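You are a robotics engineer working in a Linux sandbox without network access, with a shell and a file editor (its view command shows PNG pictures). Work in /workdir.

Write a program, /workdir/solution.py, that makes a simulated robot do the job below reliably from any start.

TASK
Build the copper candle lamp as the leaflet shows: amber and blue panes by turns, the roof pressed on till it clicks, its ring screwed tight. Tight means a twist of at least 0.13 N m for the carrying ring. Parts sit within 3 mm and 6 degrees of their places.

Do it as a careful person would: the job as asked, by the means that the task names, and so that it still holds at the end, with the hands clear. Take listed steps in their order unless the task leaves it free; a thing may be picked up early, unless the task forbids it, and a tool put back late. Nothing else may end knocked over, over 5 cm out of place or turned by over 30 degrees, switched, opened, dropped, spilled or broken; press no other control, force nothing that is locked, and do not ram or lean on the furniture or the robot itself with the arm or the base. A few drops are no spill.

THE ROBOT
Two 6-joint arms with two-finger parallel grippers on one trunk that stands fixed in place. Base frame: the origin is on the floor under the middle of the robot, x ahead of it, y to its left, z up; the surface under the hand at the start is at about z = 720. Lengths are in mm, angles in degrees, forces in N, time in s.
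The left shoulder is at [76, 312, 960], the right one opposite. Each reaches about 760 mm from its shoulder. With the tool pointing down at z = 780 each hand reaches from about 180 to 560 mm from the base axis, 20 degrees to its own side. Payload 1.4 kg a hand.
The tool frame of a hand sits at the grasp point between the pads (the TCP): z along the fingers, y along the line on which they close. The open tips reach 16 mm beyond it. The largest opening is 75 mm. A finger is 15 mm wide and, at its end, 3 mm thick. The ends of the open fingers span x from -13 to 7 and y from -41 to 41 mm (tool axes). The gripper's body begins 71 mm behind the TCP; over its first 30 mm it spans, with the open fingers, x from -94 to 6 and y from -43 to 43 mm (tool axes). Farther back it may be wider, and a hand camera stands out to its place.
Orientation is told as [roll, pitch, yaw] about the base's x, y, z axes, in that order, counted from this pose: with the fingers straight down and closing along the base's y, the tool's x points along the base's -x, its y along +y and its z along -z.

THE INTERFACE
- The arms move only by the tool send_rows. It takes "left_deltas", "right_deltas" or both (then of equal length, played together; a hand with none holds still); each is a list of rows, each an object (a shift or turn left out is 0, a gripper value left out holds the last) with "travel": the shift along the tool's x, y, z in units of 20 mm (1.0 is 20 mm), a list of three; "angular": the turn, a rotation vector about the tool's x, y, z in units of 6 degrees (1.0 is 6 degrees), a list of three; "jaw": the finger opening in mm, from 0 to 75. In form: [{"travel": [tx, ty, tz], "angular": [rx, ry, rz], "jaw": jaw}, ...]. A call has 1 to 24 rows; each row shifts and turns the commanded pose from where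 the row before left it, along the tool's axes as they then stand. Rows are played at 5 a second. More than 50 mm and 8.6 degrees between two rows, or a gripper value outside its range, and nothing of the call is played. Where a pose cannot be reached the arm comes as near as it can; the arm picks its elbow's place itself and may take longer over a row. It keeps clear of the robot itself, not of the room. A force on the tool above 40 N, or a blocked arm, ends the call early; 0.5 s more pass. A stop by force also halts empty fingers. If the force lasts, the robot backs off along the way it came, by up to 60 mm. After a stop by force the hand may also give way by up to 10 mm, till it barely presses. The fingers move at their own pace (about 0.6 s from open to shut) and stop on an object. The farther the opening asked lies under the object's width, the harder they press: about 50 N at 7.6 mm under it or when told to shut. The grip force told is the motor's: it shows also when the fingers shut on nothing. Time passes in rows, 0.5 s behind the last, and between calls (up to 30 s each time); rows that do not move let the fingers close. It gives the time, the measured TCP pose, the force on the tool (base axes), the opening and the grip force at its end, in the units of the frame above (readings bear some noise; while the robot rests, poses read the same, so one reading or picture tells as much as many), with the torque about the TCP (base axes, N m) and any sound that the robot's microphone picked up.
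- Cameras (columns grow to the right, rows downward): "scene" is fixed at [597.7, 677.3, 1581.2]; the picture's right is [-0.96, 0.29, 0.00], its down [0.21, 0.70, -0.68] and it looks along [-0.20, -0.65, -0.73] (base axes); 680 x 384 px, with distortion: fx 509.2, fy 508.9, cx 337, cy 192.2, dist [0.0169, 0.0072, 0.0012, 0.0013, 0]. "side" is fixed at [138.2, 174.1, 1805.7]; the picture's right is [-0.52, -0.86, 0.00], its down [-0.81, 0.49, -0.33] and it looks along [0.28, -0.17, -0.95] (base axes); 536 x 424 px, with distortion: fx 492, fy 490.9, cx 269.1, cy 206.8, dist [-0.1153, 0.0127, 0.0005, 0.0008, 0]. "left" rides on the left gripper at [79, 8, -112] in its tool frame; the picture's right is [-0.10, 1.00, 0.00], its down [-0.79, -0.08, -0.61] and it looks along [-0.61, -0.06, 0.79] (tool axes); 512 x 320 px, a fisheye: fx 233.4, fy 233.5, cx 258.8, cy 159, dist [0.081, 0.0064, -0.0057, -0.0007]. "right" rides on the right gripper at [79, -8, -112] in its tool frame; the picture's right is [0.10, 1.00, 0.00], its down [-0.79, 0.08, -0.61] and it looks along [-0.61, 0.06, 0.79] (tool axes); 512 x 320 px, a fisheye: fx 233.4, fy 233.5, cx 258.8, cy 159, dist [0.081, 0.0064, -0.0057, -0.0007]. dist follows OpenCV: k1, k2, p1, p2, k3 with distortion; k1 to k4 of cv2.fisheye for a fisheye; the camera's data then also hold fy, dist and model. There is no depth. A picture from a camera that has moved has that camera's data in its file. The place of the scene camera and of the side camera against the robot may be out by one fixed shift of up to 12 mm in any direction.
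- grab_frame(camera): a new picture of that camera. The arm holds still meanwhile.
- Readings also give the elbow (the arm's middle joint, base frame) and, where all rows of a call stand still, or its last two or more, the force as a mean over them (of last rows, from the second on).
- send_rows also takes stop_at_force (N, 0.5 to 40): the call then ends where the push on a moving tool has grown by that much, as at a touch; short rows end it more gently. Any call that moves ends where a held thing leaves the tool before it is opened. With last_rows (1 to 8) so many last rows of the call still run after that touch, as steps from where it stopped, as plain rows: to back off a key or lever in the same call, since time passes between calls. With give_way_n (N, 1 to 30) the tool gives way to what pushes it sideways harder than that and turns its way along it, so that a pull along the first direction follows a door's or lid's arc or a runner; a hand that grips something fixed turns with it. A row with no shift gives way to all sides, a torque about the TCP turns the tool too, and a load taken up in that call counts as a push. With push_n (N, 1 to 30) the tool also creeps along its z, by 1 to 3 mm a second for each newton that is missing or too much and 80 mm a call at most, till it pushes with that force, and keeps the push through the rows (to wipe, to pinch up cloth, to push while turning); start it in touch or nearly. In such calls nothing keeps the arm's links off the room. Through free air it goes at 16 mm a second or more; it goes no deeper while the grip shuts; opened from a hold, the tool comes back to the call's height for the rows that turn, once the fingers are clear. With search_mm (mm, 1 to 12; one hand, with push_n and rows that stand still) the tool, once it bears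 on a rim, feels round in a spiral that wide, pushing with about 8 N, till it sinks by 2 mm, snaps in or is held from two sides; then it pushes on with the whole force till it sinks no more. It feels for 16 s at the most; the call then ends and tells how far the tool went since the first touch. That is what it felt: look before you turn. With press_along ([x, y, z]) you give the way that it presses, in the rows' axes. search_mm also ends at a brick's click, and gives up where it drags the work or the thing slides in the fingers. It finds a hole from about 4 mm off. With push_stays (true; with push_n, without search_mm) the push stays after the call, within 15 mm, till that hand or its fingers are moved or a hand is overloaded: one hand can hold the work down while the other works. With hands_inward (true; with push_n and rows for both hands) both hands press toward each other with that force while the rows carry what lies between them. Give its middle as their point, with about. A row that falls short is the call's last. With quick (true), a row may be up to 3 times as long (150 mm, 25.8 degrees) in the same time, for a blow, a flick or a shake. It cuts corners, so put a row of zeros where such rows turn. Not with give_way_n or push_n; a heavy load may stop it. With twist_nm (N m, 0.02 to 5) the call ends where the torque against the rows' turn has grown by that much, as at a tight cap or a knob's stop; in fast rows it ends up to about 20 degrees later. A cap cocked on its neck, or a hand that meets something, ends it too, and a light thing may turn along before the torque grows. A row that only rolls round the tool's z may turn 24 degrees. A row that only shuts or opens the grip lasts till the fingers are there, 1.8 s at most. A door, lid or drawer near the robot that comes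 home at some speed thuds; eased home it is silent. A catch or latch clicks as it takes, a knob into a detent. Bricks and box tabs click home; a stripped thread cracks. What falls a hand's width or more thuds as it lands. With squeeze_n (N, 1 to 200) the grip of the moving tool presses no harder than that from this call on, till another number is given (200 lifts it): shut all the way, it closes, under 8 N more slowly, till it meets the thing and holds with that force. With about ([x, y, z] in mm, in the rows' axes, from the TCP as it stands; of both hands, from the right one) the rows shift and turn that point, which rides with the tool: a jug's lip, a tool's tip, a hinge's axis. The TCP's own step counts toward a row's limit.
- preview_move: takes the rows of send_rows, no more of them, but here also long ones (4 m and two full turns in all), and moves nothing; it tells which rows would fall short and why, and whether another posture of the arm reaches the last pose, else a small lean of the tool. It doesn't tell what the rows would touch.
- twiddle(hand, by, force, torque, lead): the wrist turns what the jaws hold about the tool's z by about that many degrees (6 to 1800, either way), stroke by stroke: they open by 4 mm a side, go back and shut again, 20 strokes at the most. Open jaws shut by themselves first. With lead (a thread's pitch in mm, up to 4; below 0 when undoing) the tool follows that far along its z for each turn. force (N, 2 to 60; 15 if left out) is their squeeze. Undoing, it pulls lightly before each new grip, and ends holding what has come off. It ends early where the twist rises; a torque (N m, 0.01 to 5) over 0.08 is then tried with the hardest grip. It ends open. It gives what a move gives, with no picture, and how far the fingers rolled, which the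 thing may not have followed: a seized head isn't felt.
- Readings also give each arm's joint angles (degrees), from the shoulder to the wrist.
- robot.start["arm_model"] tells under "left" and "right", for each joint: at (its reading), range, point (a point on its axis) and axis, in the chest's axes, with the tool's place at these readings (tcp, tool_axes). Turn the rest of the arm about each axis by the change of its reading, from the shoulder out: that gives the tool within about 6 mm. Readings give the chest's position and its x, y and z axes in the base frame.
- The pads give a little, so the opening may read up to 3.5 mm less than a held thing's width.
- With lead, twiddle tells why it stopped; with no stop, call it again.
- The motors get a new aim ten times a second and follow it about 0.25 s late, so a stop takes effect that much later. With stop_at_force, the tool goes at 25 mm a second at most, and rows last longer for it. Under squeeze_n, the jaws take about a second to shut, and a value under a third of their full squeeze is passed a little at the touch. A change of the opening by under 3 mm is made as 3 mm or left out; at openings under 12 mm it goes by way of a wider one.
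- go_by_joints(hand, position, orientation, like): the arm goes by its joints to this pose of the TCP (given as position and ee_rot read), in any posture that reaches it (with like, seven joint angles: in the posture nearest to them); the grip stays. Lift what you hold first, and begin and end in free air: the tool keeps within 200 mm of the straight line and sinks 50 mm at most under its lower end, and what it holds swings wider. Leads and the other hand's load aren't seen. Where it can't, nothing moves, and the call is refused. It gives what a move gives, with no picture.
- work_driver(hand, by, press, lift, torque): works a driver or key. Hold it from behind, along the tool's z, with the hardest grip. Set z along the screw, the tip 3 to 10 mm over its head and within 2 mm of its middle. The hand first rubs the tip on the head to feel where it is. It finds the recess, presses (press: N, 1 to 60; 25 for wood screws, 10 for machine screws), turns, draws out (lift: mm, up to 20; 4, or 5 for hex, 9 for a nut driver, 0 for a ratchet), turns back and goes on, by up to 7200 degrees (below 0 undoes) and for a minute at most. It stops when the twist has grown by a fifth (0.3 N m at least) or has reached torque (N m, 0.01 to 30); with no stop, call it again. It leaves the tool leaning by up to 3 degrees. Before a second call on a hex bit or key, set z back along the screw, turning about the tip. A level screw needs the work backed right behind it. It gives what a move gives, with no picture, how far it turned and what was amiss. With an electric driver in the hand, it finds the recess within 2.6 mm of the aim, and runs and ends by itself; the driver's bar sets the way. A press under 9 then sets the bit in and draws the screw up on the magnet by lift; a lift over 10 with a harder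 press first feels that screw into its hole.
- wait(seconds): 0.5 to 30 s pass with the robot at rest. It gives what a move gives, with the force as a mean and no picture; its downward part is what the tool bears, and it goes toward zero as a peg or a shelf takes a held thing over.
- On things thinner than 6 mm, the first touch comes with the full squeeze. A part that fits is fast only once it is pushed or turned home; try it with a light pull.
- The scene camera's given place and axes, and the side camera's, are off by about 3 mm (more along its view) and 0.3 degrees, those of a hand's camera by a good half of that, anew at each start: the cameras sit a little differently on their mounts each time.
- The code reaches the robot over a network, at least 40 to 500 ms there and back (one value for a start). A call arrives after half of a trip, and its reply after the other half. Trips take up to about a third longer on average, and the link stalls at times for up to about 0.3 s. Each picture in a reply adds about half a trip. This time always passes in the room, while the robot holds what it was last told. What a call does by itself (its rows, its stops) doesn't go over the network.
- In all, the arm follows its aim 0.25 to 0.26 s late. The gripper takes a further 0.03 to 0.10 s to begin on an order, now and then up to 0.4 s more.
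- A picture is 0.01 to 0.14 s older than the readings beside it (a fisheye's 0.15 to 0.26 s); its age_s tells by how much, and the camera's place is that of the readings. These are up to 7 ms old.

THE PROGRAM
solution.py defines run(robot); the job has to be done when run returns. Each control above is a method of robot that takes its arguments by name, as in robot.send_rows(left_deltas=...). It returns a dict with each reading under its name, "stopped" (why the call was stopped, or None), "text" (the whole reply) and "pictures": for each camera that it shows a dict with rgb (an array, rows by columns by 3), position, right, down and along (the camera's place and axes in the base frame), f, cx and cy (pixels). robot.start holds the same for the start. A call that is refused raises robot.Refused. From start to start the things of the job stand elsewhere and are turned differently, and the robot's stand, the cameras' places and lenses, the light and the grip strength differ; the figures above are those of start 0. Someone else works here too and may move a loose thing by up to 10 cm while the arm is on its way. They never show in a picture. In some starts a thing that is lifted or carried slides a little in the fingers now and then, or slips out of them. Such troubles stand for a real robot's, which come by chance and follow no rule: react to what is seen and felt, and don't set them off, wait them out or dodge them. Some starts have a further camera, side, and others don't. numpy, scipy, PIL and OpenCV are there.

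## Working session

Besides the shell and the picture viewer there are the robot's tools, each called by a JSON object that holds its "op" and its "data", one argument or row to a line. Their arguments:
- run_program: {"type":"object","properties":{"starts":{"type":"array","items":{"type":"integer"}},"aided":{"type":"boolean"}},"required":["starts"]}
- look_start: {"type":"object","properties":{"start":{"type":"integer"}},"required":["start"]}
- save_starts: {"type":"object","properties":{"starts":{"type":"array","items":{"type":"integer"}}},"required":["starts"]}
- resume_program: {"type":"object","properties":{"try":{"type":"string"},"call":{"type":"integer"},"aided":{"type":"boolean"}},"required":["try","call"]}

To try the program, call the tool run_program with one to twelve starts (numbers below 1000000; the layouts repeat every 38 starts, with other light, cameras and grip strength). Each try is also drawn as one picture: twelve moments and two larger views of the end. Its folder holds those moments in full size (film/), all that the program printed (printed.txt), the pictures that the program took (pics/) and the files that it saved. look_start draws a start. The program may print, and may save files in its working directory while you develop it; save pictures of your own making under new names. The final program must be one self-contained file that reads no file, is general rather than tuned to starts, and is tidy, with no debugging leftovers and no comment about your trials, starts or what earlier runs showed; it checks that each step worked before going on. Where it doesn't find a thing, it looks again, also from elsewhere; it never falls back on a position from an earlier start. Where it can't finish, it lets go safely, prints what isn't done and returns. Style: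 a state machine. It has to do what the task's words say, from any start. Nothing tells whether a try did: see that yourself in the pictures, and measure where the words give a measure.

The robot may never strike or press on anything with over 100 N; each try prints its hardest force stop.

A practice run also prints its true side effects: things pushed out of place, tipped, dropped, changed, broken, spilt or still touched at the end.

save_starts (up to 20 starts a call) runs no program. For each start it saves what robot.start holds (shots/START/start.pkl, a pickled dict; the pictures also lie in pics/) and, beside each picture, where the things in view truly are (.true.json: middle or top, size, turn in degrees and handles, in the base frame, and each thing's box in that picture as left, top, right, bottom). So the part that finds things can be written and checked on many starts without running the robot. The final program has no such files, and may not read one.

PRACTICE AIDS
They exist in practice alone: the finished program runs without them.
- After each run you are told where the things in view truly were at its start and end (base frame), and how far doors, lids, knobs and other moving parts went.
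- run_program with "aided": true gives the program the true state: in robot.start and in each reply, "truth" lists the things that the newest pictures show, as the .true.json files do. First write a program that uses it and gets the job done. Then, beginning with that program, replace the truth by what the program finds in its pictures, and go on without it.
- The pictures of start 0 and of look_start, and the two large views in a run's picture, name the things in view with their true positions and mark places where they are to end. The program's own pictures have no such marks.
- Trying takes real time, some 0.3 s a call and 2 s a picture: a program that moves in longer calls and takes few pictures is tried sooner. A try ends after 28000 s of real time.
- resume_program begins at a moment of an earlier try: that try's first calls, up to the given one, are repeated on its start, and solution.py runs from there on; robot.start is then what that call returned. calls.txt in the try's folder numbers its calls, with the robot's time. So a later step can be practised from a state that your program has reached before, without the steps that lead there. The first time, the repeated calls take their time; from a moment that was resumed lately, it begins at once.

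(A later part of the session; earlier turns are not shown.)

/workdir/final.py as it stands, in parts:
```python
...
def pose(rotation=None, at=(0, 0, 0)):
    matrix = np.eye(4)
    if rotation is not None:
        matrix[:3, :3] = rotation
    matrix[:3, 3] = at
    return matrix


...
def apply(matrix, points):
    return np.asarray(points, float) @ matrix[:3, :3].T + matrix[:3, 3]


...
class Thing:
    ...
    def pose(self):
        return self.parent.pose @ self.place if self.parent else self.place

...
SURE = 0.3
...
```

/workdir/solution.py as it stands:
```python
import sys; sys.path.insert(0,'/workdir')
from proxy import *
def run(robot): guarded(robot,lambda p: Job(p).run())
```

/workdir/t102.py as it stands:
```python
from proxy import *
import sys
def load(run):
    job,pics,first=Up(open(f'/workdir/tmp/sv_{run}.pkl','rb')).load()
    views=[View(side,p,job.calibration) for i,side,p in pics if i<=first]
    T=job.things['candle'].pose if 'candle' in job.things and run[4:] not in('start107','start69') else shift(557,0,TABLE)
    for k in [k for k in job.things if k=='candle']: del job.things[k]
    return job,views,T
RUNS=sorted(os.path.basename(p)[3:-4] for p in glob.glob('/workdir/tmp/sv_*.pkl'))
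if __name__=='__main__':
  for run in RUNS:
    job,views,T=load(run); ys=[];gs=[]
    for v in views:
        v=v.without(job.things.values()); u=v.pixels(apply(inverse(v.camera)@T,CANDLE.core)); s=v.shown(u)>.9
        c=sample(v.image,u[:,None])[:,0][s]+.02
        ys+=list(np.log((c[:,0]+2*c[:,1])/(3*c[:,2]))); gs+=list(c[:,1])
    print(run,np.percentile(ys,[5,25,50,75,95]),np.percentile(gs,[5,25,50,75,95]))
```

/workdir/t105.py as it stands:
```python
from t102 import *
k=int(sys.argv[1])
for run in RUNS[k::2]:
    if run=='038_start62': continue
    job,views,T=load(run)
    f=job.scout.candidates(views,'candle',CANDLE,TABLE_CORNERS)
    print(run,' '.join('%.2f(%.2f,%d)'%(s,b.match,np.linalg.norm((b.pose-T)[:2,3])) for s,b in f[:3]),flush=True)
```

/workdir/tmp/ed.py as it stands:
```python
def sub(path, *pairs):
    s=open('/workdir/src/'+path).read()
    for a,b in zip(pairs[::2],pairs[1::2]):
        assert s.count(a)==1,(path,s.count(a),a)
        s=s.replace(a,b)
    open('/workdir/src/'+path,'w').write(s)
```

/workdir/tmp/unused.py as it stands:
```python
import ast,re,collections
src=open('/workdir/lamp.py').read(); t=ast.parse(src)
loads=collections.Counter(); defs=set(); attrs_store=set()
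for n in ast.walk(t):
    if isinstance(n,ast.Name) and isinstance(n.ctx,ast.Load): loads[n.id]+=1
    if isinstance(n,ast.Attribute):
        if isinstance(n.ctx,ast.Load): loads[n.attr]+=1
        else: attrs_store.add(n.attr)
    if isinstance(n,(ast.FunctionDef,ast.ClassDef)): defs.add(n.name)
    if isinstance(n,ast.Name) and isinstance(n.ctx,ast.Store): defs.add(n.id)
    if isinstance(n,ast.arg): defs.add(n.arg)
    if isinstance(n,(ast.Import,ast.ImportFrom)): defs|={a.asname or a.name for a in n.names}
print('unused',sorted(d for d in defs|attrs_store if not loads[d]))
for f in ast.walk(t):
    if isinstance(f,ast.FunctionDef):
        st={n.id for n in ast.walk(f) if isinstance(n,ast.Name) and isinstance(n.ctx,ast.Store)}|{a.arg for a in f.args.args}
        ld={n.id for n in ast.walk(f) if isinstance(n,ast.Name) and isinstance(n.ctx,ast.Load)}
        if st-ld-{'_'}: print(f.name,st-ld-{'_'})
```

View /workdir/tmp/m.png

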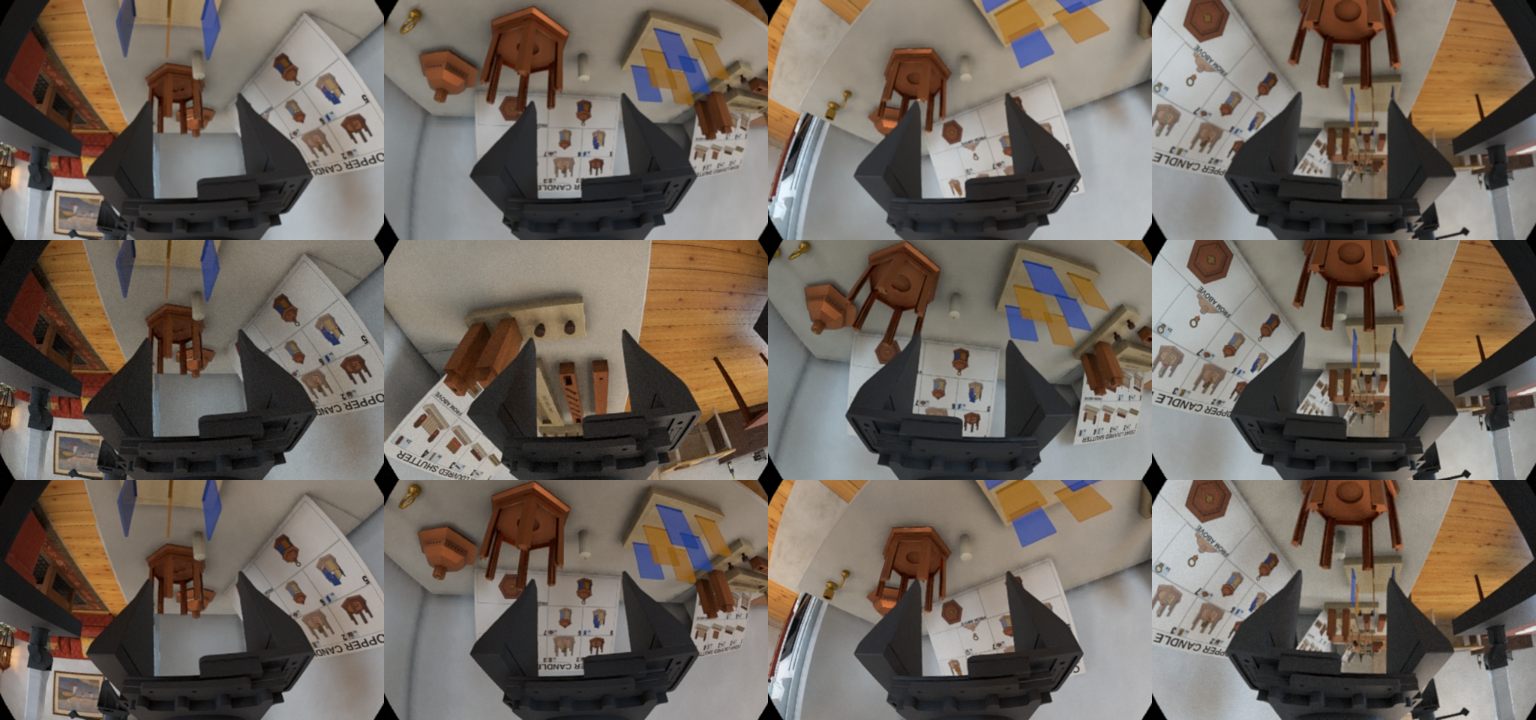

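```bash
cd /workdir; wc -l src/*.py; cat src/e_scout.py
```

```text
   245 src/a_geometry.py
   209 src/b_shapes.py
   237 src/c_vision.py
   371 src/d_motion.py
   327 src/e_scout.py
   317 src/f_plan.py
   352 src/g_work.py
   151 src/h_job.py
  2209 total
# ---------------------------------------------------------------- finding the things

SURVEY_POSES = ((250, 200, -15, 0), (330, 140, 15, 15), (340, 170, -40, 15), (280, 30, -70, 5), (370, 40, -10, 20))
TABLE_CORNERS = np.array([(190.0, -490.0), (730.0, 420.0)])
JUST_GRIPPED = (0.5, 0.5, 0.5, 1.5, 2, 1.5)
FROM_OTHER_HAND = (1.5, 1.5, 1.5, 4, 4, 4)
UNMOVED = (0.05,) * 6
SIDEWAYS = (0.05, 0.05, 0.05, 0.05, 1.5, 0.05)
LEVEL = (0.05, 0.05, 0.05, 2, 2, 0.05)
SLIPPED = (0.6, 3, 0.6, 0.8, 0.3, 1)
IN_RACK = (1, 1.5, 3, 4, 4, 1.2)
ASKEW = (1.5, 1.5, 1.5, 3, 3, 3)
ON_STUD = (0.3, 0.3, 6, 1, 1, 2)
SURE = 0.3


class Scout:
    """Finds the things on the table and keeps the room's record of them up to date."""

    def __init__(self, job):
        self.job, self.calibration, self.room, self.things = job, job.calibration, job.room, job.room.things
        self.detours = itertools.cycle(((0, 0, 0), (35, 30, 15), (-15, -35, -20)))

    def others(self, name):
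        return [thing for other, thing in self.things.items() if other != name]

    def survey_views(self):
        """Views of the whole table, from other places each time."""
        views, detour = [], (*next(self.detours), 0)
        for arm in self.job.arms.values():
            arm.other.park()
            sign, free_space = np.sign(SHOULDER[arm.side][1]), arm.gauge(load=arm.held)
            for x, y, yaw, lean in np.add(SURVEY_POSES, detour):
                tool = tool_pose((x, y * sign, 1000), yaw * sign, lean)
                if arm.margin(tool) > 0 and free_space(arm.joints_for(tool)).min() > 10:
                    arm.travel(tool)
                    views.append(arm.look())
        return views

    @staticmethod
    def close_view(target, earlier, arms, distance=220):
        """A view of a point, as unlike the earlier ones as can be; None if no arm gets one."""
        def novelty(choice):
            arm, tool = choice
            return min([gap(tool, view.tool)[1] for view in earlier if view.side == arm.side],
                       default=90 - gap(tool, arm.pose)[1] / 2) - gap(tool, arm.pose)[0] / 50

        for asides, far in itertools.product(((0,), (-0.5, 0.5)), (distance, distance + 60, distance + 130)):
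            choices = [(arm, tool) for arm in arms for tool in arm.viewpoints(target, far, asides=asides)]
            if choices:
                choices.sort(key=novelty, reverse=True)
                arm = choices[0][0]
                arm.other.park()
                arm.travel(*[tool for each, tool in choices if each is arm][:4])
                return arm.look()
        return None

    @staticmethod
    def whole_frame(view, near, span):
        """The frame's pose from one view alone, if nearly all of it shows."""
        guesses = propose(colour_field([view], copper), FRAME, FRAME.rests, near[:2] - span, near[:2] + span, 6, 3)
        sightings = [Sighting(view, FRAME, guess, FREE, (10, 7, 5, 3, 2, 2)) for _, guess in guesses]
        sightings = [each for each in sightings if each.match > 0.6 and each.shown > 0.55 and tilt(each.pose) < 12]
        return max(sightings, key=lambda each: each.match * each.shown, default=None)

    def learn_from(self, view):
        sighting = self.whole_frame(view, self.calibration.frame()[:3, 3], 130)
        if sighting and gap(sighting.pose, self.calibration.frame())[0] > 25 and view.side in self.calibration.known:
            self.calibration.loosen_frame(50, sighting.pose)
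        return bool(sighting) and self.calibration.learn(view, sighting)

    def calibrate(self, views):
        """Calibrates both arms on the frame; returns the further views taken for that."""
        first = [self.whole_frame(view, np.array([450.0, 0.0]), 250) for view in views]
        best = max(filter(None, first), key=lambda each: each.match * each.shown, default=None)
        if not best:
            raise Trouble("the frame is nowhere to be seen")
        self.calibration.loosen_frame(50, best.pose)
        for view in sorted(views, key=lambda view: view is not best.view):
            self.learn_from(view)
        close = []
        for arm in reversed(self.job.arms.values()):
            arm.other.park()
            for _ in range(5):
                view = self.close_view(apply(self.calibration.frame(), FRAME.centre), close, [arm], 270)
                if view:
                    close.append(view)
                    self.learn_from(view)
        if len(self.calibration.known) < 2:
            raise Trouble("an arm could not be calibrated")
        self.room.add("frame", Thing(FRAME, self.calibration.frame()))
        return close

    def guesses(self, name, shape, field, corners, others):
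        """Scores, poses and spreads that are worth trying for a thing; the candle stands until it has been handled."""
        rests = shape.rests[:1] if shape is CANDLE and name not in self.things else shape.rests
        distances = solids_gauge([(thing.pose, thing.shape.solids) for thing in others])
        clear = -100 if name == "rack" else min(np.ptp(shape.hull, axis=0)[:2]) / 2 - 4
        found = [(*each, ON_TABLE) for rest in rests
                 for each in propose(field, shape, [rest], *corners, 4, 4, lambda spots: distances(spots + 5 * UP) > clear)]
        if name in RACK_SLOTS:
            found += [(score, self.things["rack"].pose @ shift(z=raised) @ slot, spread) for slot in self.free_slots(name)
                      for score, raised, spread in ((1.0, 0, IN_RACK), (0.9, RACK_TOP - RACK_FLOOR, ASKEW))]
            found += [(*propose_askew(field, shape, *corners), ASKEW)]
        return found

    @staticmethod
    def sightings(views, shape, guess, spread, count):
        """Fits of a shape in the nearest views that show it, the best first."""
        fits = (Sighting(view, shape, guess, spread) for view in sorted(views, key=lambda view: gap(view.camera, guess)[0]))
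        return sorted(itertools.islice((fit for fit in fits if fit.shown > 0.4), count), key=lambda fit: -fit.match * fit.shown)

    def candidates(self, views, name, shape, corners):
        """Scores and sightings of a thing's likely poses, the best first; the candle's faint outline needs a close guess."""
        others = [thing for thing in self.others(name) if thing.parent is not self.things.get(name, False)]
        hiding = [thing for thing in others if name != "rack" and not (name in RACK_SLOTS and thing.shape is RACK)]
        views, found = [view.without(hiding) for view in views], []
        field = colour_field(views, shape.colour, self.room.front if name in RACK_SLOTS else 0)
        for score, guess, spread in self.guesses(name, shape, field, corners, others):
            if shape is CANDLE:
                guess = next((each.pose for each in self.sightings(views, shape, guess, spread, 7)), guess)
            if sightings := self.sightings(views, racked_shape(shape.colour) if spread is IN_RACK else shape, guess, spread, 4):
                found.append((score * np.mean([each.match for each in sightings]), sightings[0]))
        return sorted(found, key=lambda each: -each[0])

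    def find(self, name, views, corners):
        """Finds a thing in the views, adding close ones while in doubt; returns its pose or None."""
        shape = self.things[name].shape if name in self.things else SHAPES[name]
        if name == "rack":
            shape = racked_shape(blue, [slot for pane, slot in RACK_SLOTS.items()
                                        if "blue" in pane and (pane not in self.things or self.in_rack(pane))])
        close, visited = [], []
        while True:
            found = self.candidates(views + close, name, shape, corners)
            score, best = found[0] if found else (0, None)
            rivals = [other for other, each in found if np.linalg.norm(apply(each.pose - best.pose, shape.centre)) > 8
                      or abs(each.pose[:3, 2] @ best.pose[:3, 2]) < 0.9]
            if len(visited) == 4 or (score > SURE and best.match > 0.5 and max(rivals, default=0) < 0.8 * score):
                return best.pose if best and best.match > 0.5 else None
            spots = [apply(each.pose, shape.centre) for other, each in found if other >= 0.6 * score]
            visited.append(min(spots, key=lambda spot: sum(np.linalg.norm(spot - earlier) < 40 for earlier in visited),
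                               default=np.r_[corners.mean(0), TABLE]))
            close += filter(None, [self.close_view(visited[-1], close, self.job.arms.values())])

    def in_rack(self, name):
        return self.things[name].parent is self.things["rack"]

    def free_slots(self, name):
        """The rack's slots in which no other pane stands."""
        taken = [thing.place for thing in self.others(name) if thing.parent is self.things["rack"]]
        return [slot for slot in RACK_SLOTS.values() if all(gap(slot, place)[0] > 20 for place in taken)]

    def table_front(self, views):
        """Where the grey table top begins."""
        xs = np.arange(150.0, 480.0, 3.0)
        floor = lattice(xs, np.arange(-220, 300, 8), (TABLE,)).reshape(len(xs), -1, 3)
        greys = seen = 0
        for view in views:
            view = view.without(self.things.values())
            pixels = view.pixels(apply(inverse(view.camera), floor))
            shown = sample(view.unhidden, pixels, cv2.BORDER_CONSTANT)
            greys = greys + (shown * (hue_saturation_value(sample(view.image, pixels))[1] < 0.2)).sum(1)
            seen = seen + shown.sum(1)
        rise = np.convolve(greys / (seen + 1), np.r_[np.ones(5), -np.ones(5)], "valid")
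        nearest = min(thing.centre[0] for thing in self.things.values())
        return min(xs[5 + rise.argmax()], nearest) if rise.max() > 1.2 else nearest

    def survey(self):
        views = self.survey_views()
        views += self.calibrate(views)
        for name in ("roof", "rack", "holder", "ring", "candle"):
            where = self.find(name, views, TABLE_CORNERS)
            if where is None:
                raise Trouble(f"the {name} is nowhere to be seen")
            self.room.add(name, Thing(SHAPES[name], where))
            if name == "rack":
                self.things.update({pane: Thing(SHAPES[pane], slot, self.things[name]) for pane, slot in RACK_SLOTS.items()})
        self.room.front, self.room.top = self.table_front(views), TABLE

    def search(self, name):
        """Looks for a thing round its last place, then on the whole table."""
        thing = self.things[name]
        if thing.parent is self.things["frame"] and self.mounted(name):
            return
        if self.in_rack(name):
            before = thing.pose
            self.search("rack")
            if gap(before, thing.pose)[0] > 8:
                return
        where = self.find(name, list(self.views_round(name, self.job.arms.values(), 280)), thing.centre[:2] + [[-130], [130]])
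        if where is None:
            where = self.find(name, self.survey_views(), TABLE_CORNERS)
        if where is None:
            raise Trouble(f"the {name} is nowhere to be seen")
        if name == "frame":
            where = where @ turn(z=60 * round((bearing(thing.pose[:3, 0]) - bearing(where[:3, 0])) / 60))
        if name in RACK_SLOTS and tilt(where) > 90:
            where = where @ PANE_FLIP
        thing.place, thing.parent = where, None
        for slot in self.free_slots(name) if name in RACK_SLOTS else ():
            if gap(self.things["rack"].pose @ slot, where)[0] < 6 and tilt(where) < 10:
                thing.place, thing.parent = slot, self.things["rack"]
        if name == "candle" and thing.lying:
            self.find_wick(thing)

    def find_wick(self, candle):
        """Turns the record of a lying candle end for end if the wick's thin line shows at its foot."""
        lines = np.zeros(2)
        for view in self.views_round("candle", self.job.arms.values(), 180, 4):
            self.sight(view, "candle", again=True)
            for k, end in enumerate((STANDING, CANDLE_FLIP)):
                wick = apply(inverse(view.camera) @ candle.pose @ end, np.outer(CANDLE_HEIGHT + np.arange(1.5, 5), UP))
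                across = np.outer(np.arange(-4, 4.1, 0.5), unit(np.cross(wick[0], wick[-1])))
                profile = sample(view.image, view.pixels(wick[:, None] + across)).mean((0, 2))
                lines[k] += np.abs(2 * profile[3:-3] - profile[:-6] - profile[6:]).max()
        if lines[1] > lines[0]:
            candle.pose = candle.pose @ CANDLE_FLIP

    def views_round(self, name, arms, distance, count=3):
        """Takes close views of a thing from several sides, one by one."""
        views = []
        while len(views) < count and (view := self.close_view(self.things[name].centre, views, arms, distance)):
            views.append(view)
            yield view

    def mounted(self, name):
        """Looks whether the ring or a pane sits on the lamp after all."""
        views = self.views_round(name, self.job.arms.values(), 200)
        if name == "ring":
            return any(self.sight_ring(view) for view in views)
        return any(self.sight(view, "frame") and self.shows_seated(view, self.things[name]) for view in views)

    def look_over(self, arm, name):
        """Has an arm's own camera sight a thing that may be hidden from it as the hand closes in."""
        for view in self.views_round(name, [arm], 200, 4):
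            if self.sight(view, name, again=True).shown > 0.6:
                return

    def hiding(self, view, name):
        """The things that may stand between the camera and a thing, or share its colour."""
        thing, eye = self.things[name], view.camera[:3, 3]
        depth = np.linalg.norm(thing.centre - eye)
        found = [other for other in self.others(name) if other is not thing.parent and not (thing.askew and other.shape is RACK)
                 and (np.linalg.norm(other.centre - eye) < depth or other.shape.colour is thing.shape.colour)]
        return found + [arm.held for arm in self.job.arms.values() if arm.held]

    def sight(self, view, name, turned=0, again=False):
        """Brings the record of a thing up to date from a view; it may have been turned clockwise.

        A thing that is looked at again keeps its record if too little of it shows.
        """
        thing, view = self.things[name], view.without(self.hiding(view, name))
        spread = IN_RACK if thing.parent else ASKEW if thing.askew else ON_TABLE
        guess = settled(thing.shape, thing.pose) if spread is ON_TABLE else thing.pose
        sighting = max((Sighting(view, thing.shape, guess @ turn(z=-yaw), spread, (9, 6, 4, 3, 2, 2))
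                        for yaw in np.arange(0, turned + 1, 11)), key=lambda each: each.match)
        if sighting.match > 0.45 and sighting.support > 14:
            thing.pose = sighting.pose
        elif not (again and (sighting.match > 0.2 or sighting.shown < 0.2)):
            raise Lost(name)
        return sighting

    @staticmethod
    def shows_seated(view, pane):
        """Whether a pane's top edge shows where it stands once the pane is home."""
        points = lattice((0,), np.linspace(-18, 18, 19), PANE_HEIGHT + np.arange(-4.5, 7.6, 0.5))
        pixels = view.pixels(apply(inverse(view.camera) @ pane.pose, points)).reshape(19, -1, 2)
        tint = pane.shape.edge_colour(np.log(sample(view.image, pixels) + 0.05) / 3) * 1.8
        return np.median(tint[:, :-6] - tint[:, 6:], axis=0).max() > 0.15

    def sight_ring(self, view, turned=0):
        """Brings the record of the ring on its stud up to date; tells whether it is there."""
        place = self.ring_on_stud(view, self.things["ring"].pose, turned)
        if place is not None:
            self.things["ring"].place = place
        return place is not None

    def ring_on_stud(self, view, guess, turned=0):
        """Sights the lamp; returns the ring's place on it, or None if it isn't there."""
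        lamp = self.sight(view, "frame", turned).pose
        guess = inverse(lamp) @ guess
        for yaws in ((0,), range(0, 180, 15)):
            guesses = [lamp @ shift(z=guess[2, 3]) @ turn(z=bearing(guess[:3, 0]) + yaw) for yaw in yaws]
            best = max((Sighting(view, RING, each, ON_STUD, (5, 4, 3, 2, 2)) for each in guesses), key=lambda each: each.support)
            if best.match > 0.5:
                place = inverse(lamp) @ best.pose
                return shift(z=place[2, 3]) @ turn(z=bearing(place[:3, 0]))
        return None

    def sight_cup(self, view):
        """Refines the lamp's place by the rim of the holder's cup, if that shows."""
        frame, holder = self.things["frame"], self.things["holder"]
        rim = Sighting(view.without(self.hiding(view, "holder")), CUP_RIM, holder.pose, LEVEL, (5, 4, 3, 2, 2))
        if rim.match > 0.65 and rim.shown > 0.4:
            frame.pose = shift(*(rim.pose - holder.pose)[:3, 3]) @ frame.pose

    @staticmethod
    def sight_across(view, arm):
        """Fits only where the held part shows across the fingers, so that it counts as the same camera sees the lamp."""
        arm.held.pose = Sighting(view, arm.held.shape, arm.held.pose, SIDEWAYS, (4, 3, 2, 2), arm.pose).pose

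    def sight_held(self, view, arm, spread=UNMOVED):
        """Brings the record of how a part sits in the hand up to date; it may have slid or swung between the pads.

        The candle hangs straight, and its outline would not tell a swing.
        """
        held, pads = arm.held, arm.pose @ shift(*PAD)
        view = view.without([thing for thing in self.things.values() if thing.shape.colour is held.shape.colour is copper])
        sighting = kept = Sighting(view, held.shape, held.pose, spread, (4, 3, 2, 2), pads)

        def slid(downs, swings, needed):
            swings, loose = ((0,), JUST_GRIPPED) if held.shape is CANDLE else (swings, np.maximum(spread, SLIPPED))
            guesses = [shift(z=-down) @ turn_about(pads[:3, 3], swing * pads[:3, 1]) @ held.pose
                       for down in downs for swing in swings]
            best = max((Sighting(view, held.shape, guess, loose, (8, 5, 3, 2, 2), pads) for guess in guesses),
                       key=lambda each: each.support)
            return best if best.match > max(sighting.match + 0.15, needed) else sighting

        if sighting.match < 0.85:
            sighting = slid((-5, 0, 3, 6), range(-14, 15, 7), 0.55)
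        if sighting.match < 0.6:
            sighting = slid(range(-24, 25, 6), range(-42, 43, 7), 0.75)
        if sighting is not kept or spread is not UNMOVED:
            held.pose = sighting.pose
        return sighting
```

```bash
cd /workdir; cat tmp/t105.py; cat tmp/t102.py | head -60; ls tmp/sv_*.pkl; cat src/h_job.py
```

```text
tmp/sv_038_start60.pkl
tmp/sv_038_start61.pkl
tmp/sv_038_start62.pkl
tmp/sv_038_start63.pkl
tmp/sv_038_start64.pkl
tmp/sv_038_start65.pkl
tmp/sv_040_start66.pkl
tmp/sv_040_start67.pkl
tmp/sv_040_start68.pkl
tmp/sv_040_start69.pkl
tmp/sv_040_start70.pkl
tmp/sv_040_start71.pkl
tmp/sv_040_start72.pkl
tmp/sv_040_start73.pkl
tmp/sv_040_start74.pkl
tmp/sv_040_start75.pkl
tmp/sv_040_start91.pkl
tmp/sv_040_start93.pkl
tmp/sv_044_start76.pkl
tmp/sv_044_start77.pkl
tmp/sv_044_start78.pkl
tmp/sv_044_start79.pkl
tmp/sv_044_start80.pkl
tmp/sv_044_start81.pkl
tmp/sv_044_start82.pkl
tmp/sv_044_start83.pkl
tmp/sv_044_start84.pkl
tmp/sv_044_start85.pkl
tmp/sv_044_start86.pkl
tmp/sv_044_start87.pkl
tmp/sv_046_start102.pkl
tmp/sv_046_start103.pkl
tmp/sv_046_start104.pkl
tmp/sv_046_start105.pkl
tmp/sv_046_start106.pkl
tmp/sv_046_start107.pkl
tmp/sv_046_start108.pkl
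tmp/sv_046_start109.pkl
tmp/sv_046_start110.pkl
tmp/sv_046_start111.pkl
tmp/sv_046_start88.pkl
tmp/sv_046_start89.pkl
tmp/sv_051_start107.pkl
tmp/sv_051_start145.pkl
tmp/sv_051_start183.pkl
# ---------------------------------------------------------------- the job

ORDER = ("holder", "candle", *RACK_SLOTS, "roof", "ring")
MOST_SETBACKS, MOST_MOVES, MOST_STROKES = 6, 3, 40


class Job:
    """The state machine: each state is a method that returns the next one."""

    def __init__(self, robot):
        self.robot, self.reply, self.sounds = robot, robot.start, set()
        self.calibration, self.room = Calibration(robot.start), Room()
        self.things = self.room.things
        self.arms = {side: Arm(self, side) for side in SHOULDER}
        self.scout, self.planner = Scout(self), Planner(self)
        self.worker = Worker(self)
        self.left, self.plan, self.trouble = list(ORDER), Plan(), None
        self.surveyed = self.snug = self.tight = False
        self.setbacks = self.moves = self.strokes = 0

    def run(self):
        state = self.survey
        while state:
            try:
                state = state()
            except (Trouble, self.robot.Refused) as trouble:
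                print("Setback:", trouble)
                self.trouble = trouble
                self.setbacks += 1
                for arm in self.arms.values():
                    arm.mishaps += [] if arm.parked else [arm.aim]
                state = self.report if state == self.withdraw else self.recover if self.setbacks <= MOST_SETBACKS else self.withdraw

    @property
    def holding(self):
        return next((arm for arm in self.arms.values() if arm.held), None)

    def survey(self):
        self.scout.survey()
        self.surveyed = True
        return self.choose

    def choose(self):
        """Plans the next part, and first makes things handier if that is needed."""
        if not self.left:
            return self.screw
        if self.left[0] == "roof" and self.things["frame"].shape is ROOFED_FRAME:
            return self.press_roof
        self.plan = self.planner.part(self.left)
        if self.plan.rating < HANDY and self.moves < MOST_MOVES:
            plan = self.planner.sliding(self.left)
            plan = best_of([plan, self.planner.moving(self.left)]) if plan.rating < HANDY / 2 else plan
            if plan.rating > 1.5 * self.plan.rating + 0.02:
                self.plan = plan
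                return self.slide_frame if plan.name == "frame" else self.move_part
        if self.plan.arm is None:
            raise Trouble(f"no hand can put the {self.left[0]} in")
        return self.pick

    def slide_frame(self):
        self.worker.slide_frame(self.plan.arm, self.plan.grip, self.plan.spot)
        self.moves += 1
        return self.choose

    def move_part(self):
        self.worker.pick(self.plan.arm, self.plan.name, self.plan.grip)
        self.worker.set_down(self.plan.arm, self.plan.spot)
        self.moves += 1
        return self.choose

    def pick(self):
        self.worker.pick(self.plan.arm, self.plan.name, self.plan.grip)
        return self.hand_over if self.plan.meeting else self.put_in

    def hand_over(self):
        self.worker.hand_over(self.plan.arm, *self.plan.meeting)
        return self.put_in

    def put_in(self):
        arm, worker = self.holding, self.worker
        fit = {HOLDER: worker.fit_inside, CANDLE: worker.fit_inside, ROOF: worker.fit_roof, RING: worker.fit_ring}
        self.sounds.clear()
        fit.get(arm.held.shape, worker.fit_pane)(arm, worker.carry(arm, self.plan.seats))
        return self.press_roof if self.left[0] == "roof" else self.next_part

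    def press_roof(self):
        self.plan = self.planner.pressing()
        self.worker.press_roof(self.plan.arm, self.plan.grip)
        return self.next_part

    def next_part(self):
        self.left.remove(self.plan.name)
        self.note_progress()
        return self.choose

    def note_progress(self):
        self.setbacks = self.moves = 0
        for arm in self.arms.values():
            arm.mishaps.clear()

    def screw(self):
        self.strokes += 1
        if self.strokes > MOST_STROKES:
            return self.withdraw
        arm, handling, grip, angle = self.planner.stroke(self.snug)
        self.worker.grip_ring(arm, handling, grip)
        self.snug, self.tight = self.worker.turn_ring(arm, handling, angle)
        self.note_progress()
        return self.withdraw if self.tight else self.screw

    def recover(self):
        """Gets the hands clear, finds again what has gone astray, and takes the work up where it stands."""
        self.reply = self.robot.wait(seconds=1)
        for arm in self.arms.values():
            arm.check_hold()
        for arm in self.arms.values():
            self.worker.back_off(arm)
        if not self.surveyed:
            return self.survey
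        if isinstance(self.trouble, Lost):
            self.room.missing.add(self.trouble.name)
        for name in sorted(self.room.missing):
            self.scout.search(name)
            self.room.missing.remove(name)
        mounted = {name for name, thing in self.things.items() if thing.parent is self.things["frame"]}
        if self.left and self.plan.name in mounted & set(self.left):
            return self.next_part
        self.left = self.left or ([] if "ring" in mounted else ["ring"])
        arm = self.holding
        if arm and self.plan.seats and not isinstance(self.trouble, Awkward) and self.worker.inspect(arm):
            return self.hand_over if self.plan.meeting and arm is self.plan.arm else self.put_in
        if arm:
            self.scout.search(self.worker.put_aside(arm))
        return self.choose

    def withdraw(self):
        """Lets go safely and takes the hands clear."""
        for arm in self.arms.values():
            self.worker.back_off(arm)
            if arm.held:
                self.worker.put_aside(arm)
            arm.park()
        return self.report

    def report(self):
        undone = [f"the {name} is not put in" for name in self.left] + ([] if self.tight else ["the ring is not screwed tight"])
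        print("Not done: " + "; ".join(undone) if undone else "The lamp is built.")


def run(robot):
    Job(robot).run()cat: tmp/t105.py: No such file or directory
cat: tmp/t102.py: No such file or directory
```

```bash
cd /workdir; cat t105.py; echo ------; cat t102.py | head -60; cat build.sh
```

```text
from t102 import *
k=int(sys.argv[1])
for run in RUNS[k::2]:
    if run=='038_start62': continue
    job,views,T=load(run)
    f=job.scout.candidates(views,'candle',CANDLE,TABLE_CORNERS)
    print(run,' '.join('%.2f(%.2f,%d)'%(s,b.match,np.linalg.norm((b.pose-T)[:2,3])) for s,b in f[:3]),flush=True)
------
from proxy import *
import sys
def load(run):
    job,pics,first=Up(open(f'/workdir/tmp/sv_{run}.pkl','rb')).load()
    views=[View(side,p,job.calibration) for i,side,p in pics if i<=first]
    T=job.things['candle'].pose if 'candle' in job.things and run[4:] not in('start107','start69') else shift(557,0,TABLE)
    for k in [k for k in job.things if k=='candle']: del job.things[k]
    return job,views,T
RUNS=sorted(os.path.basename(p)[3:-4] for p in glob.glob('/workdir/tmp/sv_*.pkl'))
if __name__=='__main__':
  for run in RUNS:
    job,views,T=load(run); ys=[];gs=[]
    for v in views:
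        v=v.without(job.things.values()); u=v.pixels(apply(inverse(v.camera)@T,CANDLE.core)); s=v.shown(u)>.9
        c=sample(v.image,u[:,None])[:,0][s]+.02
        ys+=list(np.log((c[:,0]+2*c[:,1])/(3*c[:,2]))); gs+=list(c[:,1])
    print(run,np.percentile(ys,[5,25,50,75,95]),np.percentile(gs,[5,25,50,75,95]))
#!/bin/bash
# final.py = the plain program; lamp.py = the same, keeping each sighting's outline for the dev tools
cd /workdir; cat src/[a-z]_*.py > final.py
sed 's/^        self.shown, self.support = shown.mean(), on_edge.sum()/&; self.pixels, self.on_edge = pixels, on_edge/' final.py > lamp.py
```

```bash
cd /workdir/tmp; python - <<'E'
from ed import sub
sub('e_scout.py','''            rivals = [other for other, each in found if np.linalg.norm(apply(each.pose - best.pose, shape.centre)) > 8
                      or abs(each.pose[:3, 2] @ best.pose[:3, 2]) < 0.9]
            if len(visited) == 4 or (score > SURE and best.match > 0.5 and max(rivals, default=0) < 0.8 * score):
                return best.pose if best and best.match > 0.5 else None
''','''            rival = max((other for other, each in found if np.linalg.norm(apply(each.pose - best.pose, shape.centre)) > 8
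                         or abs(each.pose[:3, 2] @ best.pose[:3, 2]) < 0.9), default=0)
            if len(visited) == 4 or (score > SURE and best.match > 0.5 and rival < 0.8 * score):
                needed = 0.4 if name not in self.things and rival < 0.7 * score else 0.5
                return best.pose if best and best.match > needed else None
''')
E
cd /workdir; ./build.sh; awk 'length>132' final.py; python tmp/unused.py; cp final.py solution.py; cp final.py tmp/final_052.py; python -c "import ast;ast.parse(open('solution.py').read())"
```

```text
unused ['_']
```

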